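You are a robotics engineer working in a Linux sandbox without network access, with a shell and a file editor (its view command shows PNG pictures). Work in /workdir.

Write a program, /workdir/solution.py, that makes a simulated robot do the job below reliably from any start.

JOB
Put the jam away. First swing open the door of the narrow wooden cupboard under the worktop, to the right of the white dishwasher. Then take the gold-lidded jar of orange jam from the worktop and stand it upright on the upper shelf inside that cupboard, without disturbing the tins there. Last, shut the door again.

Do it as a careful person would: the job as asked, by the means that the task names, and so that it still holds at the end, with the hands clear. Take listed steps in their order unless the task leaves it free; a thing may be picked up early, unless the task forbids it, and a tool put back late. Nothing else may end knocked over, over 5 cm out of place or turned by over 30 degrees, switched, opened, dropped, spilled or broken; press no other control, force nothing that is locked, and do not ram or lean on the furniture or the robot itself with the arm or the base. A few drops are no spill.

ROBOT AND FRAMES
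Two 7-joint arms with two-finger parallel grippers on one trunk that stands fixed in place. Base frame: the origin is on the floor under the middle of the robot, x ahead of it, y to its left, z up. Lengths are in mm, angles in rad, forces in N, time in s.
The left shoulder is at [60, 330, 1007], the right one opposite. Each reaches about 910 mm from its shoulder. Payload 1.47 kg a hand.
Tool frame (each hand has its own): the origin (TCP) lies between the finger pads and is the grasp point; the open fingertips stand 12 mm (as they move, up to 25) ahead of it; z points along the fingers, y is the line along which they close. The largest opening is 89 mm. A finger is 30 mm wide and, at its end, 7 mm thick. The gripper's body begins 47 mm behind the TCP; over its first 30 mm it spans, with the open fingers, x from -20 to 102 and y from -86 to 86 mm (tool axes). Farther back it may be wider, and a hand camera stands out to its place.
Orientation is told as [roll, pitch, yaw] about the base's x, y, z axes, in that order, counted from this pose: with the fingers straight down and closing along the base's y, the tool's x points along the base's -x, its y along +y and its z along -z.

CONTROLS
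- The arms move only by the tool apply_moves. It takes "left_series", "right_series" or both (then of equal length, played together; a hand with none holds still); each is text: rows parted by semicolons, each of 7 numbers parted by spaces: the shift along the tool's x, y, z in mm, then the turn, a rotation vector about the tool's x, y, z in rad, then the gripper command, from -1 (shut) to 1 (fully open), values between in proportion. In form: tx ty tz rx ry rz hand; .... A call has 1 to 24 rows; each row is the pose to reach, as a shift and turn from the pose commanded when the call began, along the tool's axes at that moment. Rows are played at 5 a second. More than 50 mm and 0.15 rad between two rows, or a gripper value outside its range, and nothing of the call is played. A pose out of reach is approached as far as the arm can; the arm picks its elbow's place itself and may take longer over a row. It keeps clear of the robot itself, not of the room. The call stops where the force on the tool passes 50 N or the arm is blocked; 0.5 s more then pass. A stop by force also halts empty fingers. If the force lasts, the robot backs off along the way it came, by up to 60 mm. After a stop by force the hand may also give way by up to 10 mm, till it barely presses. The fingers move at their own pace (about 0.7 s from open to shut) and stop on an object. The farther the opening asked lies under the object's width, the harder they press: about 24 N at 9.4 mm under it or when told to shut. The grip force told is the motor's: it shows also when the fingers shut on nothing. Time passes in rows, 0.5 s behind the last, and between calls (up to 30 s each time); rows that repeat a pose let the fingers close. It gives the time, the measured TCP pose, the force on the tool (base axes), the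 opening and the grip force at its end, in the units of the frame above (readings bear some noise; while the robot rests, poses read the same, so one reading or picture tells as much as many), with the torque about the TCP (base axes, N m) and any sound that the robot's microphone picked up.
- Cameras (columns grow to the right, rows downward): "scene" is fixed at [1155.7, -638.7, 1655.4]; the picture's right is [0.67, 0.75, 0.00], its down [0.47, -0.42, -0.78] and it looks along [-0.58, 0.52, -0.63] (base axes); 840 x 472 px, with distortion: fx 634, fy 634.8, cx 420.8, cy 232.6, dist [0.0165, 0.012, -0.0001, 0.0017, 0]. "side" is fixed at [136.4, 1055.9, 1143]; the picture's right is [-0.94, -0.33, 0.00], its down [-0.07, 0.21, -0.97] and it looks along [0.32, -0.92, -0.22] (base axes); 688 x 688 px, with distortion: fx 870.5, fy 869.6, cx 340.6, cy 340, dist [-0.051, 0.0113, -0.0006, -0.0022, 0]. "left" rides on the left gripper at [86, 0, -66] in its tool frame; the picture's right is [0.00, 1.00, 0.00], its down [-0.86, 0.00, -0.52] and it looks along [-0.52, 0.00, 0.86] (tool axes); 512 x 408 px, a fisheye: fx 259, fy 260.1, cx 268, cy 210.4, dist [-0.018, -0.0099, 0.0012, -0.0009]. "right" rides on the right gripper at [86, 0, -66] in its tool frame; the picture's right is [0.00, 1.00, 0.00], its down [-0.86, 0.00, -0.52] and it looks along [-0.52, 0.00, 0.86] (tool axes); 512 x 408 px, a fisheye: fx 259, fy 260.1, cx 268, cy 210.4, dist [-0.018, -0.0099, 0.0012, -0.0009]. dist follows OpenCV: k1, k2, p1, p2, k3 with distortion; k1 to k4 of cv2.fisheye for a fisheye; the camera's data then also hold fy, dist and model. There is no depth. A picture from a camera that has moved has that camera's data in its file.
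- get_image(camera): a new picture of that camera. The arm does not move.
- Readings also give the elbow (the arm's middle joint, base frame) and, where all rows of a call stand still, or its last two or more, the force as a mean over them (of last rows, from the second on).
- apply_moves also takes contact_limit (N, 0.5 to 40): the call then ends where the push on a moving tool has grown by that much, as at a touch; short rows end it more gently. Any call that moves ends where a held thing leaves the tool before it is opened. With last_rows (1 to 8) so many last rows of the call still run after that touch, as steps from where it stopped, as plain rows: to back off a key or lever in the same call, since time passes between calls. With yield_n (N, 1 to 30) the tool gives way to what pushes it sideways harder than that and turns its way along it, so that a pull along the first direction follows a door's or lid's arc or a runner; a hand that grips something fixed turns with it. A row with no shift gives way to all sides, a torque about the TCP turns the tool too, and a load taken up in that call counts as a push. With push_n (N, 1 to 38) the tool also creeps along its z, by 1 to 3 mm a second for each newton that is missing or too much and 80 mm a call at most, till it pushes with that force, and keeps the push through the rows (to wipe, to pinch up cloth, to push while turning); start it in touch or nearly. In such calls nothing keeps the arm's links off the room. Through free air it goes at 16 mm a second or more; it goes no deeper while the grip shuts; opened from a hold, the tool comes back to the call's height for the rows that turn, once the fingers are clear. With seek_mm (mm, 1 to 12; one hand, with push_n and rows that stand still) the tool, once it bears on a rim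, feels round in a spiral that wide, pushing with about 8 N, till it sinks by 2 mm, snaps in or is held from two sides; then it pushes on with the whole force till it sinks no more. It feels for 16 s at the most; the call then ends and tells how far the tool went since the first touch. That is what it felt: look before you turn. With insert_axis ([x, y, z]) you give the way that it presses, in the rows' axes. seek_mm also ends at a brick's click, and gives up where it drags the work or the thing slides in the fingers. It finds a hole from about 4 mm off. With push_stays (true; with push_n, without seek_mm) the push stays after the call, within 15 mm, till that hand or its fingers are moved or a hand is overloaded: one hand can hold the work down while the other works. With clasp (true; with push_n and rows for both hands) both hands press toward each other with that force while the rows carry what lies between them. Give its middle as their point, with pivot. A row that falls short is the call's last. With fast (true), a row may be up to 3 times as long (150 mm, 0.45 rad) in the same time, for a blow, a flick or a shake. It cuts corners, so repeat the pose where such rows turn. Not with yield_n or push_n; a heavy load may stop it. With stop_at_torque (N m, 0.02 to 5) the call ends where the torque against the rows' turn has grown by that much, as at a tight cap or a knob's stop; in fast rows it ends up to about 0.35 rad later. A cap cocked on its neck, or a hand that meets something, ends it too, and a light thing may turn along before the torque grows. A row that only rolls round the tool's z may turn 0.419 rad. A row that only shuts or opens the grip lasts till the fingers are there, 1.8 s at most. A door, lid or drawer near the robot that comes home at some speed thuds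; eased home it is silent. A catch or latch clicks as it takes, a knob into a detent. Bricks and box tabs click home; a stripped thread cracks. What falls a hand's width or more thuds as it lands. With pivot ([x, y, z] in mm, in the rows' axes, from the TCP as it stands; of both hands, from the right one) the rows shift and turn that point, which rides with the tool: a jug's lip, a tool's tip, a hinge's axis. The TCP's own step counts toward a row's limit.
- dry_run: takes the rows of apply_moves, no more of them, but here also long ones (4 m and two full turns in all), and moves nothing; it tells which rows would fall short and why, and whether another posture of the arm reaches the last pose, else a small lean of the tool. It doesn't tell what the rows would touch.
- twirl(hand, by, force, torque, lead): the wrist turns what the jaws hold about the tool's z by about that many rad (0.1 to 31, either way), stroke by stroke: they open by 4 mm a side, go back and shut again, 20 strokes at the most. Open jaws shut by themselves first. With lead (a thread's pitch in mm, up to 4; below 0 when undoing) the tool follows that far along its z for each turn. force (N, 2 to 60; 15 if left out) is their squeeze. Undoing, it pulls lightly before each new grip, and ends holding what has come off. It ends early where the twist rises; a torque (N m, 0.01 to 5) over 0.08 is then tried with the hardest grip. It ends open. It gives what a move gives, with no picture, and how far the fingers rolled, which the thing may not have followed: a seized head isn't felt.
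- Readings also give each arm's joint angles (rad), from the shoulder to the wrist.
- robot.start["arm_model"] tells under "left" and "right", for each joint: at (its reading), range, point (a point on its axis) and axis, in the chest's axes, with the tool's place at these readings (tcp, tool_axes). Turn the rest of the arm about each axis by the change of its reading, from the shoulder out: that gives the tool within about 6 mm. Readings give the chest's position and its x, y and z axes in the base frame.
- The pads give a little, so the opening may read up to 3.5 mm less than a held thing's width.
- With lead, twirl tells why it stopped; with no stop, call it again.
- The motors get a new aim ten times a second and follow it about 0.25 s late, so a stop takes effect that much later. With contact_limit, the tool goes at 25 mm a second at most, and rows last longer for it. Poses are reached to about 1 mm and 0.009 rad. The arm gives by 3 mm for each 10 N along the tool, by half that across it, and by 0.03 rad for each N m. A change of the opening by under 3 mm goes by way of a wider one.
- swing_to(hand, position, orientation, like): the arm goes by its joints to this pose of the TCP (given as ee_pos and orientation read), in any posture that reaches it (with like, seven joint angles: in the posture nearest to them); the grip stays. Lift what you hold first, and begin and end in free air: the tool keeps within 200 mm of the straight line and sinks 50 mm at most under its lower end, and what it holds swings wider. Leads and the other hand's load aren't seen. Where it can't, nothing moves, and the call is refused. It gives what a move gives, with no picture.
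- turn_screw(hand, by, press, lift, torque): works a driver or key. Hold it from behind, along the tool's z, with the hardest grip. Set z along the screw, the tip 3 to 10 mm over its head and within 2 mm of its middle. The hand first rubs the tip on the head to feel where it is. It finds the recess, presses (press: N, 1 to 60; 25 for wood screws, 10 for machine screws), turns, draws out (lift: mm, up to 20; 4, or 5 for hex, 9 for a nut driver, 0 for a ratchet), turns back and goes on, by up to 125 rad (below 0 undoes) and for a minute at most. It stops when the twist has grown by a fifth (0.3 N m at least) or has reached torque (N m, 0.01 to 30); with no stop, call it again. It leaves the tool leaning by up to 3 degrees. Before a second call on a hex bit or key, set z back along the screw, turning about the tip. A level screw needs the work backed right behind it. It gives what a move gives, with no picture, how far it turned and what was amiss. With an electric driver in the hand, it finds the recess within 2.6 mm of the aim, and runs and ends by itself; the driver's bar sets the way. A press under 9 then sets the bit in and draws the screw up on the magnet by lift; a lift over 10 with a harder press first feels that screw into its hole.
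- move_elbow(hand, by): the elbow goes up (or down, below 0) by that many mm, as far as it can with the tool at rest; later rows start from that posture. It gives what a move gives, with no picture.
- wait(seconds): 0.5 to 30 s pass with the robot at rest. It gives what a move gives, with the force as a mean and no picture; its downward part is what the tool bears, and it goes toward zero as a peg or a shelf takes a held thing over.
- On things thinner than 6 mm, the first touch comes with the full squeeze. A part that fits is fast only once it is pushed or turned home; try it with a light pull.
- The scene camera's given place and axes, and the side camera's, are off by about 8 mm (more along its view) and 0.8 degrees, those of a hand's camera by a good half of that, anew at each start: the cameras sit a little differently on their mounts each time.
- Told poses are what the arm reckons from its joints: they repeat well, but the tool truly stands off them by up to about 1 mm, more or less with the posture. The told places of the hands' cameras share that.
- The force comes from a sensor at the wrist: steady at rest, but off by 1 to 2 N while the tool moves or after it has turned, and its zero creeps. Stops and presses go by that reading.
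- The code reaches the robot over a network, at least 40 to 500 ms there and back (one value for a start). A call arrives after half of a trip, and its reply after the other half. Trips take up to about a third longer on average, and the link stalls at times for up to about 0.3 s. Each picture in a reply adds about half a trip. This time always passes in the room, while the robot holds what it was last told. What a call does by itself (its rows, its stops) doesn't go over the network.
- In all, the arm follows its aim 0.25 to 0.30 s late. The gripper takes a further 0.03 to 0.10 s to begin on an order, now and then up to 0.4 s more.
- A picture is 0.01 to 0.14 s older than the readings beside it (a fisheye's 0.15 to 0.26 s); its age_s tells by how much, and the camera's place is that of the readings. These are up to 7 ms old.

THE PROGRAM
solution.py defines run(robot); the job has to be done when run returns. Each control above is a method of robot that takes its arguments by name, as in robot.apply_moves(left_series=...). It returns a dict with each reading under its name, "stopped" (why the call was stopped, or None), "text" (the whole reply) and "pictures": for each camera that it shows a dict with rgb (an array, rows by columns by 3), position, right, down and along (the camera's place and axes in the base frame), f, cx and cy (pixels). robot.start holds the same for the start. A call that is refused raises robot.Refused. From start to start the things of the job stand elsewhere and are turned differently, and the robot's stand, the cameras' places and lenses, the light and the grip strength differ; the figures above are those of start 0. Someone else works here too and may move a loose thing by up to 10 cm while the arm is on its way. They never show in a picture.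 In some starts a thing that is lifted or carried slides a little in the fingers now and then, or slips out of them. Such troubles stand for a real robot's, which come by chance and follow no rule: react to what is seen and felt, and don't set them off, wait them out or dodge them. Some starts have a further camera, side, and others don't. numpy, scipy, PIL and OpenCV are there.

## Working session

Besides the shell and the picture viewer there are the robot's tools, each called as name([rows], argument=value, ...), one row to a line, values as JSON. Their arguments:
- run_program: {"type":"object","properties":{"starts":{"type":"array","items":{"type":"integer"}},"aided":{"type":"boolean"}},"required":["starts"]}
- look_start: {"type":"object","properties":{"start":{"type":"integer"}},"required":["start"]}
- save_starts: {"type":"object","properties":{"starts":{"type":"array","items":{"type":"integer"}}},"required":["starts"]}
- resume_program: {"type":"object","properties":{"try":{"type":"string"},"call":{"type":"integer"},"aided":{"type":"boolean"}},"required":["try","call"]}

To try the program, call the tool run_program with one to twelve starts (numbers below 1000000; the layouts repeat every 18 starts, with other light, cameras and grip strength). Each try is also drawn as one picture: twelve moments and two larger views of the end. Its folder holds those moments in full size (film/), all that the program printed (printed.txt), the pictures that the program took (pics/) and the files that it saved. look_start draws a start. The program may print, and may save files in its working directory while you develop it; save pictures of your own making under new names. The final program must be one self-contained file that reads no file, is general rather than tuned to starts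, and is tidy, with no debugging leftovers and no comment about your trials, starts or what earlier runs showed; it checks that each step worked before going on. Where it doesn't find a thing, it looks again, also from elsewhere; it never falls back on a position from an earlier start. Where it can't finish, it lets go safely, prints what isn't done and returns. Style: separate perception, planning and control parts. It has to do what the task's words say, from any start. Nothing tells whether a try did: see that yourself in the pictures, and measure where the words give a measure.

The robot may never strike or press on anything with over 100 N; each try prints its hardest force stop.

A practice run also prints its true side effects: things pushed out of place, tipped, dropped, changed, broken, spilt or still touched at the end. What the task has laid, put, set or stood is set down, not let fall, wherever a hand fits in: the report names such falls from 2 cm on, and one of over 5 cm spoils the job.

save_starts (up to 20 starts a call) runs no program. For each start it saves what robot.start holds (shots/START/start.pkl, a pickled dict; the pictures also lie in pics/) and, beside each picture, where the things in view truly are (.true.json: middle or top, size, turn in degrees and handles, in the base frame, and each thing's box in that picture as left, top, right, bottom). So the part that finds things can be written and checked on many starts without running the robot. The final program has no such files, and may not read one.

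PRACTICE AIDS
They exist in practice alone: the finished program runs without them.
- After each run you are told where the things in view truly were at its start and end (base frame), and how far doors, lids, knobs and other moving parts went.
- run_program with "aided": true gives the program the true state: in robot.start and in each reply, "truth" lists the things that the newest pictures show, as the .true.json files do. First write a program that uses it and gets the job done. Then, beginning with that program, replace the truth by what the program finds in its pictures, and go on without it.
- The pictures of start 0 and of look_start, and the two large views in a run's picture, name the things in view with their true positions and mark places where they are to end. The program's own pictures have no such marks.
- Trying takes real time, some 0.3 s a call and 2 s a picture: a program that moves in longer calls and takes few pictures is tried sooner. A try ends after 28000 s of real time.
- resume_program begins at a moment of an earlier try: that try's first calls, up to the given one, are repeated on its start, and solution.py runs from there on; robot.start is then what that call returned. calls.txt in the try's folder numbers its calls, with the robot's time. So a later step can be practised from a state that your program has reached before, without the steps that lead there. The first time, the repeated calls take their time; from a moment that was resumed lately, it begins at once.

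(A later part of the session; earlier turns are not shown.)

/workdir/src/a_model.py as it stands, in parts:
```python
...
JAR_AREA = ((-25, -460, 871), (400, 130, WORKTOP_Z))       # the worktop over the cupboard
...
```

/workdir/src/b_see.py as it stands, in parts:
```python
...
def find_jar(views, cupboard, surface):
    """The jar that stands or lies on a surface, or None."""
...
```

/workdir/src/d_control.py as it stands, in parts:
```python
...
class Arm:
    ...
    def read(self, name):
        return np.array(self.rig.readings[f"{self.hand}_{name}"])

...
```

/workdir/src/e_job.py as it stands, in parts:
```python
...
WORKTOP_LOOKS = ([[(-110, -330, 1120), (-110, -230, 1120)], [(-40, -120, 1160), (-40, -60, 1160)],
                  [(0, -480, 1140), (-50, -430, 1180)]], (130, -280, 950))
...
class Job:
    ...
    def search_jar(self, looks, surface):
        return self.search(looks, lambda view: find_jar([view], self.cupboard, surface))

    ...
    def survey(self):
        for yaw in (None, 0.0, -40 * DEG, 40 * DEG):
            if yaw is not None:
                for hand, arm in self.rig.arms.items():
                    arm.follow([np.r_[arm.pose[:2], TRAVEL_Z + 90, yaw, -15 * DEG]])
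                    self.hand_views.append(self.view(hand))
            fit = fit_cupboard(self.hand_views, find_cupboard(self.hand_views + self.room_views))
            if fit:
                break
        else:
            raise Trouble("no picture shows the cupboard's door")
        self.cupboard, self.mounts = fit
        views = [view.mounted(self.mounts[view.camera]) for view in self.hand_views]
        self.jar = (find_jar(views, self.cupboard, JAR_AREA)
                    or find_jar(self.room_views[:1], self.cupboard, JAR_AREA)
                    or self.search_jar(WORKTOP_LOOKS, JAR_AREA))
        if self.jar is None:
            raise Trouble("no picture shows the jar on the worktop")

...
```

```bash
cd /workdir && cat src/c_plan.py src/d_control.py; cat dev/build.sh dev/log.py
```

```text
# ======================================================================================
# Planning
# ======================================================================================

AJAR, WIDE_OPEN = 27 * DEG, 95 * DEG
SKEWS = np.array([-30, -15, 0, 15]) * DEG        # of the hand from square to door or cupboard
TRAVEL_Z = 1070.0           # the tool crosses the room at this height or more
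AISLE = -105.0              # the cupboard x at which the tool passes the worktop's edge
GRIP_HEIGHT = 52.0          # of the pads over the jar's bottom
GRIP_AHEAD = 7.0            # of the jar's axis before the TCP, to keep the palm off the lid
HOVER = 18.0                # of the jar over the shelf on its way in
SPOT_DEPTHS = (96, 83)      # of the jar's axis behind the door's face, once it stands there

# Balls that cover the hand: x, y, z in the tool frame, and the radius.
FINGER_BALLS = np.array([(0, 50, 0, 20), (0, -50, 0, 20), (0, 0, 0, 30)], float)
HAND_BALLS = np.array([(0, 64, -56, 22), (0, -64, -56, 22), (0, 20, -82, 37), (0, -20, -82, 37),
                       (0, 0, -135, 42), (-44, 0, -98, 27), (88, 0, -74, 23), (55, 0, -100, 12),
                       (0, 0, -190, 42), (0, 0, -245, 46)], float)
# Circles that cover the held jar and the hand, seen from above: ahead, aside and the radius.
FOOTPRINT = np.array([(0, 0, JAR_RADIUS), (-70, 0, JAR_RADIUS), (-5, 48, 12), (-5, -48, 12),
                      (-58, 64, 22), (-58, -64, 22)])
# Balls that cover the arm: a joint, the distance from its point along its axis, the radius.
FOREARM_BALLS = ((5, 0, 48), (5, 48, 40), (5, -48, 40), (4, -80, 62), (4, -160, 52),
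                 (4, -240, 52), (4, -320, 55))
UPPER_ARM_BALLS = ((3, 60, 58), (3, -60, 58), (2, -90, 58), (2, -180, 62))
SHOULDER_RADIUS, COLUMN_RADIUS = 100.0, 60.0


class Kinematics:
    """One arm's geometry.  Its methods take whole arrays of postures at once."""

    def __init__(self, model, chest):
        self.at = np.array(model["at"])
        self.low, self.high = np.array(model["range"]).T
        self.points = np.array(model["point"]) + chest
        self.axes = unit(np.array(model["axis"]))
        self.tcp = np.array(model["tcp"]) + chest
        self.tool = np.array(model["tool_axes"]).T
        self.shoulder = self.points[0]
        self.outward = np.sign(self.axes[0, 2])
        self.radii = np.r_[FINGER_BALLS[:, 3], HAND_BALLS[:, 3],
                           [radius for _, _, radius in FOREARM_BALLS + UPPER_ARM_BALLS]]

    def forward(self, joints):
        """TCP, tool axes, joint points and joint axes for an (n, 7) array of postures."""
        turn = np.broadcast_to(np.eye(3), (len(joints), 3, 3))
        shift = np.zeros((len(joints), 3))
        points, axes = [], []
        for point, axis, angle in zip(self.points, self.axes, (joints - self.at).T):
            points.append(turn @ point + shift)
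            axes.append(turn @ axis)
            turn = turn @ Rotation.from_rotvec(angle[:, None] * axis).as_matrix()
            shift = points[-1] - turn @ point
        return turn @ self.tcp + shift, turn @ self.tool, np.stack(points, 1), np.stack(axes, 1)

    def reach(self, joints, poses, rounds=3):
        """The postures nearest to `joints` that reach nearby poses, and their misses in mm."""
        goal = tool_axes(poses)
        for _ in range(rounds):
            tcp, tool, points, axes = self.forward(joints)
            twist = Rotation.from_matrix(goal @ tool.transpose(0, 2, 1)).as_rotvec()
            error = np.c_[(poses[:, :3] - tcp) / 1000, twist]
            rates = np.concatenate([np.cross(axes, (tcp[:, None] - points) / 1000), axes], 2)
            gram = rates.transpose(0, 2, 1) @ rates + 1e-5 * np.eye(6)
            step = (rates @ np.linalg.solve(gram, error[..., None]))[..., 0]
            joints = joints + step.clip(-0.4, 0.4)
        return joints, 1000 * np.linalg.norm(error * [1, 1, 1, 0.2, 0.2, 0.2], axis=1)

    def slack(self, joints):
        """How far each posture is from its nearest joint limit."""
        return np.minimum(joints - self.low, self.high - joints).min(-1)

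    def balls(self, joints):
        """The middles of the balls that cover fingers, hand and arm, in the order of radii."""
        tcp, tool, points, axes = self.forward(joints)
        hand = tcp[:, None] + np.r_[FINGER_BALLS, HAND_BALLS][:, :3] @ tool.transpose(0, 2, 1)
        arm = [points[:, joint] + self.outward * along * axes[:, joint]
               for joint, along, _ in FOREARM_BALLS + UPPER_ARM_BALLS]
        return np.concatenate([hand, np.stack(arm, 1)], 1)


def box_distance(points, boxes):
    """The distance of each point from the nearest of the boxes."""
    nearest = np.inf
    for low, high in boxes:
        outside = points - points.clip(low, high)
        nearest = np.minimum(nearest, np.einsum("...k,...k", outside, outside))
    return np.sqrt(nearest)


def ball_distance(points, middles, radii):
    """The distance of each point from the nearest of the balls."""
    apart = points[..., None, :] - middles
    return (np.sqrt(np.einsum("...k,...k", apart, apart)) - radii).min(-1)


@dataclass
class Leg:
    """A stretch of a route."""
    poses: list
    handles: str = None             # what the fingers work on: "door" or "jar"
    door: float = None              # the door's angle at the end, if this leg swings it


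@dataclass
class Route:
    """One way to do a step: named legs in their order, and how unwelcome this way is."""
    hand: str
    legs: dict
    cost: float = 0.0
    number: int = None              # its place among the routes that it was chosen from
    posture: np.ndarray = None      # the joint angles to begin it in

    def __getitem__(self, name):
        return self.legs[name].poses

    @property
    def waypoints(self):
        """Its poses, with the door's arc thinned out."""
        return [pose for leg in self.legs.values()
                for pose in (leg.poses if leg.door is None else leg.poses[::-2][::-1])]


def overhead(pose):
    return np.r_[pose[:2], max(pose[2], TRAVEL_Z), pose[3:]]


def way_out(cupboard, pose):
    """Poses that lead out from under the worktop and up to where the tool can travel."""
    x, y, z = cupboard.to_local(pose[:3])
    outside = np.r_[cupboard.to_base([min(x, AISLE) if z < WORKTOP_Z else x, y, z]), pose[3:]]
    return [outside, overhead(outside)]


def swing_angles(start, end):
    return np.linspace(start, end, int(abs(end - start) / (4 * DEG)) + 2)


def handle_routes(cupboard, end):
    """Ways to take the door by its handle and swing it to the angle `end`."""
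    def holding(angle, skew, tilt):
        return np.r_[cupboard.to_base(HANDLE - [6, 0, 0], angle),
                     cupboard.yaw - angle + skew, tilt]

    def before(pose):
        return shifted(pose, 60 * UP - 70 * heading(pose[3]))

    angles = swing_angles(cupboard.door, end)
    for hand, first, last, tilt in product(HANDS, SKEWS, SKEWS, (-40 * DEG, -50 * DEG)):
        arc = [holding(angle, skew, tilt)
               for angle, skew in zip(angles, np.linspace(first, last, len(angles)))]
        above = [np.r_[overhead(before(pose))[:4], -15 * DEG] for pose in (arc[0], arc[-1])]
        yield Route(hand, {"come": Leg([above[0], before(arc[0])]),
                           "take": Leg(arc[:1], "door"),
                           "swing": Leg(arc[1:], "door", end),
                           "free": Leg([before(arc[-1])], "door"),
                           "leave": Leg([above[1]])},
                    cost=2 * (abs(first) + abs(last) + abs(last - first)))


def edge_routes(cupboard, end):
    """Ways to set the fingers astride the open door's top edge and swing it to `end`."""
    angles = swing_angles(cupboard.door, end)
    for hand, radius, side, tilt in product(HANDS, (280, 340, 400), (-1, 1),
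                                            np.array([-20, 0, 20]) * DEG):
        edge = [DOOR_THICKNESS / 2, -radius, DOOR_TOP - 4]
        arc = [np.r_[cupboard.to_base(edge, angle), cupboard.yaw - angle + side * np.pi / 2, tilt]
               for angle in angles]
        yield Route(hand, {"come": Leg([overhead(arc[0]), shifted(arc[0], 90 * UP)]),
                           "take": Leg(arc[:1], "door"),
                           "swing": Leg(arc[1:], "door", end),
                           "free": Leg([shifted(arc[-1], 90 * UP)], "door"),
                           "leave": Leg([overhead(arc[-1])])},
                    cost=2 * abs(tilt) + abs(radius - 340) / 200)


def look_routes(places, target):
    """Ways to bring a hand to one of the places with its camera turned to the target."""
    for hand, place, on_top in product(HANDS, places, (False, True)):
        sight = target - place
        dip = np.arctan2(-sight[2], np.hypot(*sight[:2]))
        if on_top:
            pose = np.r_[place, bearing(sight) + np.pi, min(115 * DEG - dip, 70 * DEG)]
        else:
            pose = np.r_[place, bearing(sight), dip - 65 * DEG]
        yield Route(hand, {"come": Leg([overhead(pose), pose]), "leave": Leg([overhead(pose)])})


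def park_routes(hand):
    """Ways to hold a hand out at its own side, where the other has room to work."""
    side = 1 if hand == "left" else -1
    for (x, y), yaw in product(((300, 560), (340, 520)), np.arange(0, 360, 45) * DEG):
        yield Route(hand, {"come": Leg([np.array([x, side * y, 1180, yaw, 0])])},
                    cost=(560 - y) / 40)


def shelf_spots(tins):
    """Places where jar and hand keep clear of tins and sides: (x, y, skew of the hand, cost)."""
    def rated(x, y, skew):
        middles = spin(FOOTPRINT * [1, 1, 0], skew) + [x, y, SHELF_Z]
        to_sides = np.minimum(middles[:, 1] - SHELF[0][1], SHELF[1][1] - middles[:, 1])
        gap = min(ball_distance(tins, middles, FOOTPRINT[:, 2]).min(initial=50),
                  (to_sides - FOOTPRINT[:, 2]).min() + 5)
        cost = abs(skew) + 8 * (1 - gap / 50) ** 2 + (max(SPOT_DEPTHS) - x) / 15
        return x, y, skew, cost if gap > 2 else np.inf

    stretches = range(-315, -350, -5), range(-260, -90, 10)
    spots = [min((rated(x, y, skew) for y in stretch), key=lambda spot: spot[3])
             for x, stretch, skew in product(SPOT_DEPTHS, stretches, SKEWS)]
    return [spot for spot in spots if np.isfinite(spot[3])]


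def jar_grasps(jar, shoulder, dip):
    """Poses that hold the jar's body so that the fingers dip by `dip` once it is upright."""
    if jar.upright:
        yaws = bearing(shoulder - jar.foot) + np.arange(-60, 61, 20) * DEG
        tilt = np.pi / 2 - dip
    else:
        yaws, tilt = [bearing(-jar.axis)], -dip
    for yaw in yaws:
        pose = np.r_[jar.at(GRIP_HEIGHT), yaw, tilt]
        yield shifted(pose, -GRIP_AHEAD * tool_axes(pose)[:, 2])


def jar_routes(cupboard, jar, spots, shoulders):
    """Ways to take the jar and stand it on one of the spots: (x, y, skew of the hand, cost)."""
    for hand, dip in product(shoulders, np.array([20, 30]) * DEG):
        tilt = np.pi / 2 - dip
        for grasp, (x, y, skew, cost), extra in product(
                jar_grasps(jar, shoulders[hand], dip), spots, np.array([-25, 0, 25]) * DEG):
            yaw = grasp[3] + wrap(cupboard.yaw + skew + np.pi - grasp[3])
            stand = np.r_[cupboard.to_base([x, y, SHELF_Z + GRIP_HEIGHT]), yaw, tilt]
            stand = shifted(stand, -GRIP_AHEAD * tool_axes(stand)[:, 2])
            hover = shifted(stand, HOVER * UP)
            mouth = shifted(hover, (x + 25) / np.cos(skew) * heading(yaw) + 25 * UP)
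            lane = cupboard.to_local(mouth[:3])[1]
            low, high = (np.r_[cupboard.to_base([AISLE, lane, z]), yaw + extra, tilt]
                         for z in (720, 1000))
            if jar.upright:
                near = shifted(grasp, 90 * heading(grasp[3]) + 50 * UP)
                close = shifted(grasp, 54 * heading(grasp[3]) + 20 * UP)
                lift = [shifted(grasp, 24 * UP), shifted(grasp, 48 * UP)]
            else:
                near, close = shifted(grasp, 95 * UP), shifted(grasp, 60 * UP)
                lift = [shifted(grasp, 70 * UP), np.r_[grasp[:3] + 70 * UP, grasp[3], tilt]]
            yield Route(hand, {"come": Leg([overhead(near)]),
                               "near": Leg([near], "jar"),
                               "close": Leg([close], "jar"),
                               "take": Leg([grasp], "jar"),
                               "lift": Leg(lift, "jar"),
                               "carry": Leg([high, low, mouth], "jar"),
                               "enter": Leg([hover], "jar"),
                               "stand": Leg([stand], "jar"),
                               "free": Leg([mouth], "jar"),
                               "leave": Leg([low, overhead(high)], "jar")},
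                        cost=cost + 3 * dip + abs(extra))


class Planner:
    """Plays one arm's routes through on a model of the robot and the room."""

    SAMPLES = 1500
    random = np.random.default_rng(0)

    def __init__(self, arms, hand, cupboard, jar=None, other_posture=None):
        self.hand, self.arm, self.cupboard, self.jar = hand, arms[hand], cupboard, jar
        balls = [(arm.shoulder - drop * UP, COLUMN_RADIUS if drop else SHOULDER_RADIUS)
                 for arm in arms.values() for drop in (0, 110, 170, 230)]
        if other_posture is not None:
            other = arms[other_hand(hand)]
            balls += zip(other.balls(other_posture[None])[0], other.radii)
        self.fixed_balls = [np.array(column) for column in zip(*balls)]

    def rank(self, routes, posture):
        """This arm's feasible routes, best first, each with a posture to begin it in."""
        routes = [replace(route, number=number) for number, route in enumerate(routes)
                  if route.hand == self.hand]
        routes *= max(self.SAMPLES // len(routes), 8)
        seeds = self.random.uniform(self.arm.low, self.arm.high, (len(routes), 7))
        seeds[::7] = posture
        starts, miss = self.arm.reach(seeds, np.array([route["come"][0] for route in routes]), 25)
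        starts = wrap(starts)
        usable = np.flatnonzero((miss < 0.5) & (self.arm.slack(starts) > 0.1))
        if not len(usable):
            return []
        costs = self._play([routes[index] for index in usable], starts[usable])
        costs += 0.2 * np.linalg.norm(starts[usable] - posture, axis=1)
        costs += 0.25 * np.linalg.norm((starts[usable] - self.arm.at)[:, :3], axis=1)
        ranked = [replace(routes[index], cost=routes[index].cost + cost, posture=starts[index])
                  for index, cost in zip(usable, costs) if np.isfinite(cost)]
        return sorted(ranked, key=lambda route: route.cost)

    def allows(self, route, posture):
        return np.isfinite(self._play([route], np.array([posture]))[0])

    def joint_path(self, start, goal):
        """Postures that lead from start to goal through free air, or None."""
        spread = np.linspace(0, 1.2, 300)[:, None]
        vias = (start + goal) / 2 + spread * self.random.normal(size=(len(spread), 7))
        vias = vias.clip(self.arm.low + 0.1, self.arm.high - 0.1)
        paths = np.concatenate([np.linspace(start, vias, 20), np.linspace(vias, goal, 20)])
        middles = self.arm.balls(paths.reshape(-1, 7))
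        gaps = self.gaps(middles, self.cupboard.door).reshape(*paths.shape[:2], -1)
        heights = middles[:, :len(FINGER_BALLS), 2].min(1).reshape(paths.shape[:2])
        needed = np.minimum(np.minimum(gaps[0], gaps[-1]) - 5, 30)
        floor = min(heights[0, 0], heights[-1, 0], TRAVEL_Z) - 25
        clear = (gaps > needed).all((0, 2)) & (heights > floor).all(0)
        if not clear.any():
            return None
        lengths = np.linalg.norm(vias - start, axis=1) + np.linalg.norm(goal - vias, axis=1)
        return [start, vias[np.where(clear, lengths, np.inf).argmin()], goal]

    def _play(self, routes, joints):
        """The cost of each route (all of one shape); infinite if it fails or hits something."""
        arm, door = self.arm, self.cupboard.door
        alive = np.arange(len(routes))
        poses = np.array([route["come"][0] for route in routes])
        gaps = np.full((len(routes), len(arm.radii)), np.inf)
        slack, travel = np.full(len(routes), np.inf), np.zeros(len(routes))
        for name, leg in routes[0].legs.items():
            doors = np.linspace(door, door if leg.door is None else leg.door, len(leg.poses) + 1)
            for index in range(len(leg.poses)):
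                goals = np.array([route[name][index] for route in routes])
                steps = int(np.abs((goals - poses)[alive] / [35, 35, 35, 0.15, 0.15]).max()) + 1
                for share in np.arange(1, steps + 1) / steps:
                    door = doors[index] + share * (doors[index + 1] - doors[index])
                    moved, miss = arm.reach(joints[alive], (poses + share * (goals - poses))[alive])
                    stride = np.linalg.norm(moved - joints[alive], axis=1)
                    joints[alive] = moved
                    travel[alive] += stride + 4 * (stride - 0.3).clip(0)
                    slack[alive] = np.minimum(slack[alive], arm.slack(moved))
                    gaps[alive] = np.minimum(gaps[alive],
                                             self.gaps(arm.balls(moved), door, leg.handles))
                    alive = alive[(miss < 2) & (slack[alive] > 0.08) & (gaps[alive] > 4).all(1)]
                    if not len(alive):
                        return np.full(len(routes), np.inf)
                poses = goals
        tightness = ((1 - gaps / 50).clip(0) ** 2).sum(1) + (1 - slack / 0.4).clip(0) ** 2
        costs = np.full(len(routes), np.inf)
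        costs[alive] = (4 * tightness + 0.15 * travel)[alive]
        return costs

    def gaps(self, middles, door, handles=None):
        """The free space round each ball of the arm.  Fingers at work are left out."""
        radii = self.arm.radii
        gaps = np.minimum.reduce([
            box_distance(self.cupboard.to_local(middles), FURNITURE),
            box_distance(self.cupboard.to_local(middles, door), (DOOR, DOOR_HANDLE)),
            box_distance(middles, TRUNK)])
        lower, upper = slice(-len(UPPER_ARM_BALLS) - 3), slice(-len(UPPER_ARM_BALLS), None)
        others = [ball_distance(middles[:, lower], *self.fixed_balls),
                  ball_distance(middles[:, lower], middles[:, None, upper], radii[upper])]
        if self.jar is not None and handles != "jar":
            jar_balls = np.array([self.jar.at(35), self.jar.at(75)])
            others.append(ball_distance(middles[:, lower], jar_balls, 45))
        gaps[:, lower] = np.minimum.reduce([gaps[:, lower], *others])
        if handles:
            gaps[:, :len(FINGER_BALLS)] = np.inf
        return gaps - radii


# ======================================================================================
# Control
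# ======================================================================================

BRISK, LADEN, STEADY, GENTLE, CREEP = 32.0, 24.0, 14.0, 8.0, 1.6      # mm for each row
TURN_PER_MM = 0.004
MAX_ROWS = 24
SWING_STRIDE = 0.9
TOUCH = 3.0                 # N


class Rig:
    """The robot and its newest readings."""

    def __init__(self, robot):
        self.robot, self.readings = robot, robot.start
        self.arms = {hand: Arm(self, hand) for hand in HANDS}

    def call(self, control, **arguments):
        try:
            reply = getattr(self.robot, control)(**arguments)
        except self.robot.Refused as refusal:
            raise Trouble(f"{control} was refused: {refusal}") from refusal
        self.readings = {**self.readings, **reply}
        return reply

    def picture(self, camera):
        return self.call("get_image", camera=camera)["pictures"][camera]


class Arm:
    """Moves one arm.  Rows count from the commanded pose, so that is kept track of as `aim`."""

    def __init__(self, rig, hand):
        self.rig, self.hand = rig, hand
        self.grip = 1.0
        self.aim = self.frame

    def read(self, name):
        return np.array(self.rig.readings[f"{self.hand}_{name}"])

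    @property
    def frame(self):
        turn = Rotation.from_euler("xyz", self.read("orientation")).as_matrix()
        return self.read("ee_pos"), turn @ FINGERS_DOWN

    @property
    def pose(self):
        position, axes = self.aim
        yaw = bearing(axes[:, 1]) - np.pi / 2
        return np.r_[position, yaw, np.arctan2(-axes[:, 2] @ heading(yaw), -axes[2, 2])]

    @property
    def posture(self):
        return self.read("joint angles")

    @property
    def opening(self):
        return float(self.read("opening"))

    @property
    def force(self):
        return self.read("wrist_force")

    def follow(self, poses, pace=BRISK, **options):
        """Go through the poses.  Returns why the robot stopped on the way, or None."""
        rows = self._rows(poses, pace)
        for part in np.array_split(rows, -(-len(rows) // MAX_ROWS)):
            reply = self.rig.call("apply_moves", **self._series(part), **options)
            if reply["stopped"] or "yield_n" in options:
                self.aim = self.frame
            else:
                self.aim = part[-1][:3], tool_axes(part[-1])
            if reply["stopped"]:
                return reply["stopped"]
            if np.linalg.norm(self.aim[0] - self.frame[0]) > 12:
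                self.aim = self.frame
                return "it fell short of its aim"
        return None

    def move(self, poses, pace=BRISK, **options):
        """Go through poses on a way that should be free."""
        stopped = self.follow(poses, pace, **options)
        if stopped:
            raise Trouble(f"the {self.hand} arm stopped: {stopped}")

    def set_opening(self, width, **options):
        self.grip = float(np.clip(2 * width / FULL_OPENING - 1, -1, 1))
        self.move([self.pose], **options)

    def lower_to_touch(self, depth):
        """Lower what is held, by `depth` at most, until a surface bears it."""
        lowest, laden = shifted(self.pose, -depth * UP), self.force[2]
        for _ in range(4):
            self.follow([lowest], CREEP, contact_limit=TOUCH)
            if self.force[2] - laden > TOUCH:
                return
        raise Trouble("the jar was lowered but met no surface")

    def can_follow(self, poses):
        reply = self.rig.call("dry_run", **self._series(poses))
        return "would fall short" not in reply["text"]

    def swing(self, path, kinematics):
        """Go by the joints through the postures, in strides short enough to keep to that path."""
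        for start, goal in zip(path, path[1:]):
            strides = int(np.ceil(np.linalg.norm((goal - start)[:6]) / SWING_STRIDE))
            for posture in np.linspace(start, goal, max(strides, 1) + 1)[1:]:
                (position,), (axes,), _, _ = kinematics.forward(posture[None])
                orientation = Rotation.from_matrix(axes @ FINGERS_DOWN).as_euler("xyz")
                reply = self.rig.call("swing_to", hand=self.hand, position=position.tolist(),
                                      orientation=orientation.tolist(), like=posture.tolist())
                self.aim = self.frame if reply["stopped"] else (position, axes)
                if reply["stopped"]:
                    raise Trouble(f"the {self.hand} arm stopped: {reply['stopped']}")

    def _rows(self, poses, pace):
        """Poses a row apart that lead through the given ones, easing in and out."""
        stations = np.array([self.pose, *poses])
        stations[:, 3] = np.unwrap(stations[:, 3])
        changes = np.diff(stations, axis=0)
        lengths = np.maximum(np.linalg.norm(changes[:, :3], axis=1),
                             np.linalg.norm(changes[:, 3:], axis=1) / TURN_PER_MM)
        marks = np.r_[0, np.cumsum(lengths + 1e-6)]
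        way, gone = [], 0.0
        for mark in marks[1:]:
            while gone < mark:
                gone = min(mark, gone + min(pace, 5 + 0.6 * gone, 3 + 0.4 * (marks[-1] - gone)))
                way.append(gone)
        return np.stack([np.interp(way, marks, column) for column in stations.T], 1)

    def _series(self, poses):
        position, axes = self.aim
        rows = [[*(pose[:3] - position) @ axes,
                 *Rotation.from_matrix(axes.T @ tool_axes(pose)).as_rotvec(), self.grip]
                for pose in poses]
        text = "; ".join(" ".join(f"{number:.4f}" for number in row) for row in rows)
        return {f"{self.hand}_series": text}


cd /workdir; cat src/a_model.py src/b_see.py src/c_plan.py src/d_control.py src/e_job.py "$@" > solution.py; python3 -m py_compile solution.py && wc -l solution.py; rm -rf __pycache__


np.set_printoptions(precision=2,suppress=True,linewidth=200)
import builtins
_logf=open('log.txt','w')
def print(*a,**k):
    builtins.print(*a,**k,file=_logf,flush=True)
    if not str(a[0]).startswith(('  #','==','->')): builtins.print(*a,**k)
_call=Rig.call
def _logged(self,control,**a):
    try: r=_call(self,control,**a)
    except Trouble as e:
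        print('  #REFUSED',e);raise
    Rig.n=getattr(Rig,'n',0)+1
    h=a.get('hand') or a.get('camera') or ('left' if 'left_series' in a else 'right')
    tr=' '.join(f"door={t['now']}" if 'door' in t['name'] and 'cupboard' in t['name'] else f"jar={t['centre']},{t['tilt']}" if 'jam' in t['name'] else '' for t in r.get('truth',[])).strip()
    if control in('get_image','dry_run'): print(f'  #{Rig.n}',control,h,r['text'][:260] if control=='dry_run' else '',tr)
    else:
        extra={k:v for k,v in r.items() if not k.startswith(('left_','right_','chest','left joints','right joints','head pan','stopped in')) and k not in('text','pictures','truth','time','stopped')}
        print(f'  #{Rig.n}',control[:5],h[0],'t',r['time'],r[h+'_ee_pos'],'F',r[h+'_wrist_force'],'T',r[h+'_torque'],'op',r[h+'_opening'],r[h+'_gripper_force'],'q',np.array(r[h+'_joint angles']),('dq %.2f'%np.abs(np.array(a['like'])-r[h+'_joint angles']).max()) if 'like' in a else '',r['stopped'] or '',extra or '',tr)
    return r
Rig.call=_logged
def _spy(owner,name,show,before=False):
    f=owner[name] if isinstance(owner,dict) else getattr(owner,name)
    def g(*a,**k):
        if before: print('==',name)
        r=f(*a,**k)
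        if show: print('->',name,None if r is None else show(r))
        return r
    owner.__setitem__(name,g) if isinstance(owner,dict) else setattr(owner,name,g)
for _n in 'survey inspect_shelf swing_by_handle swing_by_edge take_jar stand_jar back_off search_jar'.split(): _spy(Job,_n,None,True)
_spy(Job,'jar_offset',str);_spy(Job,'bring_arm',lambda r:f'{r.hand} {r.cost:.1f} {r.posture}');_spy(Planner,'allows',str)
_spy(globals(),'fit_cupboard',lambda r:repr(([round(float(v),4) for v in r[0].__dict__.values()],{k:v.round(4).tolist() for k,v in r[1].items()})))
_spy(globals(),'measure_door',lambda r:round(r/DEG,1));_spy(globals(),'find_jar',str);_spy(globals(),'shelf_spots',lambda r:np.round(r,1).tolist())
```

```bash
cd /workdir && python3 - <<'E'
import re
p='src/e_job.py'; s=open(p).read()
s=s.replace('''        self.jar = (find_jar(views, self.cupboard, JAR_AREA)
                    or find_jar(self.room_views[:1], self.cupboard, JAR_AREA)
                    or self.search_jar(WORKTOP_LOOKS, JAR_AREA))
''','''        self.jar = (find_jar(views + self.room_views[:1], self.cupboard, JAR_AREA)
                    or self.search_jar(WORKTOP_LOOKS, JAR_AREA))
''')
open(p,'w').write(s)
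E
sh dev/build.sh dev/log.py; cat dev/summ.py; ls runs | tail -20
```

```text
1333 solution.py
import re,sys,numpy as np
for f in sys.argv[1:]:
    L=open(f).read().splitlines()
    mx=0;rel=[];dq=0;w=''
    for l in L:
        m=re.search(r'#(\d+) (\w+) (\w) t [\d.]+ (\[.*?\]) F (\[.*?\]) T (\[.*?\]) op ([\d.-]+) ([\d.-]+)',l)
        if not m: continue
        F=np.linalg.norm(eval(m[5]))
        if F>mx: mx=F;w=m[1]
        d=re.search(r'dq ([\d.]+)',l)
        if d: dq=max(dq,float(d[1]))
        j=re.search(r'jar=(\[.*?\]),(\d+)',l)
        if j and 60<float(m[7])<75: 
            d=np.array(eval(j[1]))-eval(m[4]);rel.append(f'({np.hypot(*d[:2]):.0f},{d[2]:.0f},t{j[2]},{m[7]},{m[8]})')
    print(f.split('/')[1],f'maxF {mx:.0f} at #{w} dq {dq}',''.join(l.split()[1][0] for l in L if l.startswith('route')),*rel)
003_start0
004_start1
005_start10
005_start13
005_start14
005_start15
005_start4
005_start7
005_start8
005_start9
007_start0
007_start11
007_start12
007_start16
007_start17
007_start2
007_start3
007_start5
007_start6
007_start7
```

run_program(starts=[0,2,7,11,12,16], aided=true)

```text
start 0: the program ran to its end; ended at 647 s after 244 calls; force stops 0; side effects: none; picture: runs/008_start0/film.png
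truly, at the start (base frame, mm): end cupboard door middle [674.0, 51.0, 509.0], turned to 0.0 degrees (shut 0.0, open 108.0); apricot jam jar middle [821.0, -144.0, 951.0], turned 13.0 degrees
truly, at the end (base frame, mm): end cupboard door middle [441.0, 287.0, 509.0], turned to 95.1 degrees (shut 0.0, open 108.0); apricot jam jar middle [820.0, -160.0, 951.0], turned 8.0 degrees; top end cupboard shelf top [962.0, 52.0, 519.0], turned -90.0 degrees; lid middle [820.0, -160.0, 999.0], turned 8.0 degrees; kettle switch middle [1033.0, -38.0, 938.0], turned to 0.0 degrees (shut 0.0, open 14.0); kettle middle [1130.0, -14.0, 1014.0], turned -90.0 degrees; kettle lid middle [1131.0, 14.0, 1115.0], turned to -0.0 degrees (shut 0.0, open 82.0); kettle base middle [1130.0, 18.0, 911.0], turned -90.0 degrees
truly, parts that move: end cupboard door turns from 0 (shut) to 108 (open) degrees: 0 at the start, 0 to 95.7 on the way, 95.1 at the end; light switch rocker turns from -7 (shut) to 7 (open) degrees: 7 at the start, 7 to 7 on the way, 7 at the end; dishwasher start button slides from 0 (shut) to 2 (open) mm: -0 at the start, -0 to -0 on the way, -0 at the end; kettle switch turns from 0 (shut) to 14 (open) degrees: 0 at the start, 0 to 0 on the way, 0 at the end; kettle lid turns from 0 (shut) to 82 (open) degrees: -0 at the start, -0 to -0 on the way, -0 at the end
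Trying again: the jar was lowered but met no surface.
Trying again: the jar was lowered but met no surface.
Trying again: the jar was lowered but met no surface.
Trying again: the jar was lowered but met no surface.
Trying again: the jar was lowered but met no surface.
Stopped: the jar was lowered but met no surface.  Not done: standing the jar there, shutting the door.

start 2: the program ran to its end; ended at 710 s after 237 calls; force stops 0; side effects: none; picture: runs/008_start2/film.png
truly, at the start (base frame, mm): end cupboard door middle [624.0, 1.0, 509.0], turned to 0.0 degrees (shut 0.0, open 108.0); apricot jam jar middle [775.0, 30.0, 951.0], turned -119.0 degrees; lid middle [775.0, 30.0, 999.0], turned -119.0 degrees
truly, at the end (base frame, mm): end cupboard door middle [391.0, 236.0, 509.0], turned to 95.0 degrees (shut 0.0, open 108.0); apricot jam jar middle [777.0, 32.0, 951.0], turned -117.0 degrees; lid middle [777.0, 32.0, 999.0], turned -117.0 degrees; tea towel middle [830.0, 232.0, 903.0], its own corners [[656.0, 334.0, 901.0], [658.0, 329.0, 903.0], [664.0, 331.0, 904.0], [669.0, 331.0, 906.0]], 26% lying open; kettle switch middle [983.0, -88.0, 938.0], turned to 0.0 degrees (shut 0.0, open 14.0); kettle lid middle [1081.0, -36.0, 1115.0], turned to -0.0 degrees (shut 0.0, open 82.0); kettle middle [1080.0, -64.0, 1014.0], turned -90.0 degrees; dishwasher start button middle [607.0, 290.0, 771.0], slid to -0.0 (shut 0.0, open 2.0); kettle base middle [1080.0, -32.0, 911.0], turned -90.0 degrees; lid middle [774.0, 24.0, 626.0], turned -77.0 degrees
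truly, parts that move: end cupboard door turns from 0 (shut) to 108 (open) degrees: 0 at the start, 0 to 95.5 on the way, 95 at the end; dishwasher start button slides from 0 (shut) to 2 (open) mm: -0 at the start, -0 to -0 on the way, -0 at the end; kettle switch turns from 0 (shut) to 14 (open) degrees: 0 at the start, 0 to 0 on the way, 0 at the end; kettle lid turns from 0 (shut) to 82 (open) degrees: -0 at the start, -0 to -0 on the way, -0 at the end
Trying again: the jar was lowered but met no surface.
Trying again: the jar was lowered but met no surface.
Trying again: the jar was lowered but met no surface.
Trying again: the jar was lowered but met no surface.
Trying again: the jar was lowered but met no surface.
Stopped: the jar was lowered but met no surface.  Not done: standing the jar there, shutting the door.

start 7: the program ran to its end; ended at 220 s after 94 calls; force stops 0; side effects: jam jar is still touched; picture: runs/008_start7/film.png
truly, at the start (base frame, mm): end cupboard door middle [654.0, -299.0, 509.0], turned to 0.0 degrees (shut 0.0, open 108.0); apricot jam jar middle [552.0, -478.0, 951.0], turned 89.0 degrees; lid middle [552.0, -478.0, 999.0], turned 89.0 degrees
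truly, at the end (base frame, mm): end cupboard door middle [656.0, 33.0, 509.0], turned to 95.1 degrees (shut 0.0, open 108.0); apricot jam jar middle [553.0, -481.0, 952.0], turned 78.0 degrees; lid middle [553.0, -481.0, 1000.0], turned 78.0 degrees; kettle switch middle [846.0, -616.0, 938.0], turned to 0.0 degrees (shut 0.0, open 14.0); lid middle [727.0, -339.0, 626.0], turned -121.0 degrees; lid middle [808.0, -492.0, 626.0], turned -135.0 degrees; kettle middle [931.0, -667.0, 1014.0], turned -135.0 degrees; kettle base middle [953.0, -645.0, 911.0], turned -135.0 degrees
truly, parts that move: end cupboard door turns from 0 (shut) to 108 (open) degrees: 0 at the start, 0 to 95.5 on the way, 95.1 at the end; dishwasher start button slides from 0 (shut) to 2 (open) mm: -0 at the start, -0 to -0 on the way, -0 at the end; kettle switch turns from 0 (shut) to 14 (open) degrees: 0 at the start, 0 to 0 on the way, 0 at the end; kettle lid turns from 0 (shut) to 82 (open) degrees: -0 at the start, -0 to -0 on the way, -0 at the end
Stopped: the jar was lowered but met no surface.  Not done: standing the jar there, shutting the door.

start 11: the program ran to its end; ended at 174 s after 75 calls; force stops 0; side effects: jam jar is still touched; picture: runs/008_start11/film.png
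truly, at the start (base frame, mm): end cupboard door middle [624.0, 1.0, 509.0], turned to 0.0 degrees (shut 0.0, open 108.0); apricot jam jar middle [633.0, 6.0, 951.0], turned -75.0 degrees; lid middle [633.0, 6.0, 999.0], turned -75.0 degrees
truly, at the end (base frame, mm): end cupboard door middle [391.0, 236.0, 509.0], turned to 94.9 degrees (shut 0.0, open 108.0); apricot jam jar middle [630.0, 8.0, 952.0], turned -75.0 degrees; lid middle [630.0, 8.0, 1000.0], turned -75.0 degrees; tea towel middle [830.0, 232.0, 903.0], its own corners [[656.0, 334.0, 901.0], [658.0, 329.0, 903.0], [664.0, 331.0, 904.0], [669.0, 331.0, 906.0]], 26% lying open; dishwasher start button middle [607.0, 290.0, 771.0], slid to -0.0 (shut 0.0, open 2.0); kettle switch middle [983.0, -88.0, 938.0], turned to 0.0 degrees (shut 0.0, open 14.0); tea tin middle [712.0, 24.0, 575.0], turned -77.0 degrees; lid middle [877.0, -27.0, 626.0], turned -90.0 degrees
truly, parts that move: end cupboard door turns from 0 (shut) to 108 (open) degrees: 0 at the start, 0 to 95.4 on the way, 94.9 at the end; dishwasher start button slides from 0 (shut) to 2 (open) mm: -0 at the start, -0 to -0 on the way, -0 at the end; kettle switch turns from 0 (shut) to 14 (open) degrees: 0 at the start, 0 to 0 on the way, 0 at the end
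Stopped: the jar was lowered but met no surface.  Not done: standing the jar there, shutting the door.

start 12: the program ran to its end; ended at 210 s after 90 calls; force stops 0; side effects: jam jar is still touched; picture: runs/008_start12/film.png
truly, at the start (base frame, mm): end cupboard door middle [654.0, -299.0, 509.0], turned to 0.0 degrees (shut 0.0, open 108.0); apricot jam jar middle [553.0, -416.0, 951.0], turned -13.0 degrees; lid middle [553.0, -416.0, 999.0], turned -13.0 degrees
truly, at the end (base frame, mm): end cupboard door middle [656.0, 32.0, 509.0], turned to 95.1 degrees (shut 0.0, open 108.0); apricot jam jar middle [551.0, -417.0, 952.0], turned -14.0 degrees; top end cupboard shelf top [859.0, -502.0, 519.0], turned -135.0 degrees; lid middle [551.0, -417.0, 1000.0], turned -14.0 degrees; kettle switch middle [846.0, -616.0, 938.0], turned to 0.0 degrees (shut 0.0, open 14.0); lid middle [769.0, -487.0, 626.0], turned -121.0 degrees; tea towel middle [963.0, -281.0, 903.0], its own corners [[912.0, -86.0, 901.0], [910.0, -91.0, 903.0], [916.0, -94.0, 904.0], [919.0, -97.0, 906.0]], 26% lying open
truly, parts that move: end cupboard door turns from 0 (shut) to 108 (open) degrees: 0 at the start, 0 to 95.5 on the way, 95.1 at the end; dishwasher start button slides from 0 (shut) to 2 (open) mm: -0 at the start, -0 to -0 on the way, -0 at the end; kettle switch turns from 0 (shut) to 14 (open) degrees: 0 at the start, 0 to 0 on the way, 0 at the end
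Stopped: the jar was lowered but met no surface.  Not done: standing the jar there, shutting the door.

start 16: the program ran to its end; ended at 589 s after 203 calls; force stops 0; side effects: none; picture: runs/008_start16/film.png
truly, at the start (base frame, mm): end cupboard door middle [724.0, 1.0, 509.0], turned to 0.0 degrees (shut 0.0, open 108.0); apricot jam jar middle [785.0, -134.0, 951.0], turned 133.0 degrees
truly, at the end (base frame, mm): end cupboard door middle [491.0, 235.0, 509.0], turned to 94.8 degrees (shut 0.0, open 108.0); apricot jam jar middle [784.0, -138.0, 951.0], turned 130.0 degrees; lid middle [784.0, -138.0, 999.0], turned 130.0 degrees; kettle switch middle [1083.0, -88.0, 938.0], turned to 0.0 degrees (shut 0.0, open 14.0); tea towel middle [930.0, 231.0, 903.0], its own corners [[756.0, 334.0, 901.0], [758.0, 329.0, 903.0], [764.0, 331.0, 904.0], [769.0, 331.0, 906.0]], 26% lying open
truly, parts that move: end cupboard door turns from 0 (shut) to 108 (open) degrees: 0 at the start, 0 to 95.3 on the way, 94.8 at the end; dishwasher start button slides from 0 (shut) to 2 (open) mm: -0 at the start, -0 to -0 on the way, -0 at the end; kettle switch turns from 0 (shut) to 14 (open) degrees: 0 at the start, 0 to 0 on the way, 0 at the end; kettle lid turns from 0 (shut) to 82 (open) degrees: -0 at the start, -0 to -0 on the way, -0 at the end
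Trying again: the jar is 69 mm from where it was last seen.
Trying again: the jar was lowered but met no surface.
Trying again: the jar was lowered but met no surface.
Trying again: the jar was lowered but met no surface.
Trying again: the jar was lowered but met no surface.
Stopped: the jar was lowered but met no surface.  Not done: standing the jar there, shutting the door.
```

```bash
cd /workdir && f=runs/008_start11/log.txt; ls runs/008_start11; n=$(grep -n "== take_jar" $f | head -1 | cut -d: -f1); tail -n +$n $f | cut -c1-330
```

```text
calls.txt
film
film.png
log.txt
pics
printed.txt
solution.py
== take_jar
  #45 swing r t 109.4 [486.2, 179.0, 1110.5] F [-0.7, 0.5, 0.3] T [-0.08, -0.07, -0.07] op 88.9 0.1 q [ 1.06  0.14 -0.2   1.8   0.08  0.45 -1.81] dq 0.03   door=94.9 jar=[633.0, 6.0, 951.0],0
  #46 swing r t 110.9 [522.4, 223.5, 1173.0] F [-1.2, 0.9, 0.3] T [-0.09, -0.04, -0.2] op 88.9 0.2 q [ 1.12  0.26 -0.18  1.74  0.68 -0.06 -1.62] dq 0.04   door=94.9 jar=[633.0, 6.0, 951.0],0
  #47 swing r t 112.4 [567.2, 150.0, 1160.1] F [-1.2, 1.2, 0.3] T [-0.06, -0.01, -0.23] op 88.9 0.1 q [ 1.1   0.38 -0.09  1.7   1.16 -0.59 -1.32] dq 0.02   door=94.9 jar=[633.0, 6.0, 951.0],0
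  #48 swing r t 113.8 [528.0, 23.9, 1069.4] F [-0.9, 0.9, 0.6] T [-0.03, 0.04, -0.1] op 88.9 0.0 q [ 1.1   0.49 -0.01  1.65  1.71 -1.11 -1.09] dq 0.01   door=94.9 jar=[633.0, 6.0, 951.0],0
-> allows True
  #49 dry_run right every row is in reach door=94.9 jar=[633.0, 6.0, 951.0],0
-> bring_arm right 9.2 [ 1.11  0.5  -0.02  1.64  1.72 -1.12 -1.1 ]
  #50 get_image right  door=94.9 jar=[633.0, 6.0, 951.0],0
-> find_jar Jar(foot=array([635.45,   5.61, 899.43]), axis=array([0., 0., 1.]))
  #51 apply r t 118.2 [541.0, 21.4, 1004.2] F [-0.7, 0.8, 0.3] T [-0.04, 0.01, -0.08] op 88.9 0.0 q [ 1.1   0.61 -0.03  1.71  1.64 -1.08 -0.9 ]    door=94.9 jar=[633.0, 6.0, 951.0],0
  #52 get_image right  door=94.9 jar=[633.0, 6.0, 951.0],0
-> find_jar Jar(foot=array([637.28,   5.49, 899.12]), axis=array([0., 0., 1.]))
  #53 apply r t 122.2 [578.2, 15.5, 973.3] F [-0.8, 0.6, 0.5] T [-0.02, 0.03, -0.05] op 88.9 0.1 q [ 1.05  0.7  -0.06  1.66  1.58 -1.02 -0.85]    door=94.9 jar=[633.0, 6.0, 951.0],0
  #54 get_image right  door=94.9 jar=[633.0, 6.0, 951.0],0
-> find_jar Jar(foot=array([635.92,   5.75, 899.49]), axis=array([0., 0., 1.]))
  #55 apply r t 126.6 [630.2, 6.3, 953.8] F [-0.8, 0.8, 0.3] T [-0.04, 0.0, -0.09] op 88.9 0.1 q [ 0.97  0.81 -0.08  1.52  1.55 -0.94 -0.88]    door=94.9 jar=[633.0, 6.0, 951.0],0
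  #56 get_image right  door=94.9 jar=[633.0, 6.0, 951.0],0
-> jar_offset [-2.31  1.12  1.83]
  #57 apply r t 128.4 [630.0, 6.4, 954.0] F [-0.7, 0.8, 0.4] T [-0.12, -0.01, -0.09] op 71.3 27.3 q [ 0.97  0.81 -0.08  1.52  1.55 -0.94 -0.88]    door=94.9 jar=[633.0, 6.0, 952.0],0
  #58 apply r t 130.3 [629.5, 6.5, 1001.7] F [-0.7, 0.9, -5.4] T [-0.04, -0.03, -0.1] op 71.3 27.1 q [ 0.95  0.73 -0.05  1.47  1.62 -0.96 -1.03]    door=94.9 jar=[632.0, 6.0, 999.0],0
  #59 get_image right  door=94.9 jar=[632.0, 6.0, 999.0],0
-> jar_offset [-1.63  0.57  1.24]
== stand_jar
  #60 apply r t 134.2 [509.2, -100.4, 856.0] F [-0.2, 0.8, -5.1] T [-0.04, 0.0, -0.1] op 71.3 26.7 q [ 0.96  0.64 -0.09  2.49  0.89 -1.18  0.03]    door=94.9 jar=[512.0, -100.0, 853.0],0
  #61 apply r t 137.8 [582.4, -100.7, 616.3] F [-0.6, 0.8, -5.0] T [-0.05, 0.03, -0.11] op 71.3 26.6 q [ 0.87  1.5  -0.16  1.75  0.78 -1.18  0.2 ]    door=94.9 jar=[585.0, -101.0, 614.0],0
  #62 get_image right  door=94.9 jar=[585.0, -101.0, 614.0],0
-> jar_offset [-1.72  0.38  1.66]
  #63 apply r t 140.9 [690.6, -100.3, 589.6] F [-0.7, 1.0, -5.0] T [-0.05, 0.01, -0.12] op 71.3 26.9 q [ 0.76  1.71 -0.27  1.24  0.8  -0.9   0.06]    door=94.9 jar=[694.0, -100.0, 587.0],0
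  #64 apply r t 144.0 [690.3, -100.4, 573.1] F [0.4, 0.2, -4.3] T [0.03, 0.0, 0.0] op 71.3 27.4 q [ 0.76  1.79 -0.28  1.14  0.83 -0.88  0.04]  stopped in row 13 (right hand): the force on the tool changed by as much as was asked; the commanded pose now lies on the row's line, as far along as the tool got  door=94.9 jar=[693.0, -
  #65 apply r t 145.2 [690.6, -100.2, 573.1] F [0.3, 0.0, -3.7] T [0.04, 0.0, 0.02] op 71.3 27.3 q [ 0.76  1.79 -0.28  1.13  0.83 -0.88  0.03]  stopped in row 3 (right hand): the force on the tool changed by as much as was asked; the commanded pose now lies on the row's line, as far along as the tool got  door=94.9 jar=[694.0, -
  #66 apply r t 146.4 [690.4, -100.3, 573.1] F [0.4, 0.6, -3.4] T [0.03, -0.07, -0.02] op 71.3 27.2 q [ 0.75  1.79 -0.27  1.13  0.83 -0.88  0.03]  stopped in row 3 (right hand): the force on the tool changed by as much as was asked; the commanded pose now lies on the row's line, as far along as the tool got  door=94.9 jar=[693.0
  #67 apply r t 147.6 [690.5, -100.3, 573.1] F [0.0, 0.3, -3.3] T [0.06, -0.02, -0.02] op 71.3 26.4 q [ 0.75  1.79 -0.27  1.13  0.83 -0.88  0.03]  stopped in row 3 (right hand): the force on the tool changed by as much as was asked; the commanded pose now lies on the row's line, as far along as the tool got  door=94.9 jar=[693.0
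== back_off
  #68 apply r t 152.6 [507.7, -100.5, 670.3] F [-0.3, 0.1, -5.4] T [0.0, -0.02, -0.02] op 71.3 27.2 q [ 0.92  1.3  -0.06  2.1   0.83 -1.35  0.23]    door=94.9 jar=[511.0, -101.0, 668.0],1
  #69 apply r t 157.6 [506.6, -99.0, 978.8] F [-0.1, 0.0, -4.7] T [0.01, 0.05, 0.0] op 71.3 27.1 q [ 0.98  0.22 -0.04  2.51  1.12 -1.   -0.39]    door=94.9 jar=[510.0, -99.0, 976.0],1
  #70 apply r t 162.4 [627.1, 8.2, 1007.6] F [0.0, -0.2, -5.2] T [0.01, 0.02, 0.03] op 71.3 27.4 q [ 0.96  0.72 -0.05  1.48  1.62 -0.96 -1.05]    door=94.9 jar=[630.0, 8.0, 1005.0],1
  #71 apply r t 167.2 [627.0, 8.1, 974.5] F [-0.1, 0.0, -5.2] T [0.02, 0.02, 0.01] op 71.3 26.3 q [ 0.97  0.77 -0.06  1.52  1.57 -0.95 -0.94]    door=94.9 jar=[630.0, 8.0, 972.0],1
  #72 apply r t 170.9 [627.6, 8.4, 954.4] F [-0.1, 0.0, -3.3] T [0.06, 0.02, 0.03] op 71.3 26.8 q [ 0.97  0.8  -0.07  1.53  1.54 -0.95 -0.88]  stopped in row 16 (right hand): the force on the tool changed by as much as was asked; the commanded pose now lies on the row's line, as far along as the tool got  door=94.9 jar=[631.0, 8
  #73 apply r t 172.0 [627.0, 8.3, 954.2] F [1.1, 0.2, -2.8] T [0.05, -0.01, -0.02] op 71.3 27.7 q [ 0.97  0.81 -0.07  1.53  1.54 -0.96 -0.87]  stopped in row 3 (right hand): the force on the tool changed by as much as was asked; the commanded pose now lies on the row's line, as far along as the tool got  door=94.9 jar=[630.0, 8
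  #74 apply r t 173.2 [627.0, 8.3, 954.1] F [-0.1, 0.0, -3.0] T [0.03, 0.05, 0.0] op 71.3 26.9 q [ 0.97  0.81 -0.07  1.53  1.54 -0.96 -0.87]  stopped in row 3 (right hand): the force on the tool changed by as much as was asked; the commanded pose now lies on the row's line, as far along as the tool got  door=94.9 jar=[630.0, 8.0
  #75 apply r t 174.4 [627.3, 8.3, 954.0] F [0.2, 0.1, -3.1] T [0.04, 0.03, 0.0] op 71.3 27.2 q [ 0.97  0.81 -0.07  1.53  1.54 -0.96 -0.87]  stopped in row 3 (right hand): the force on the tool changed by as much as was asked; the commanded pose now lies on the row's line, as far along as the tool got  door=94.9 jar=[630.0, 8.0,
Stopped: the jar was lowered but met no surface.  Not done: standing the jar there, shutting the door.
```

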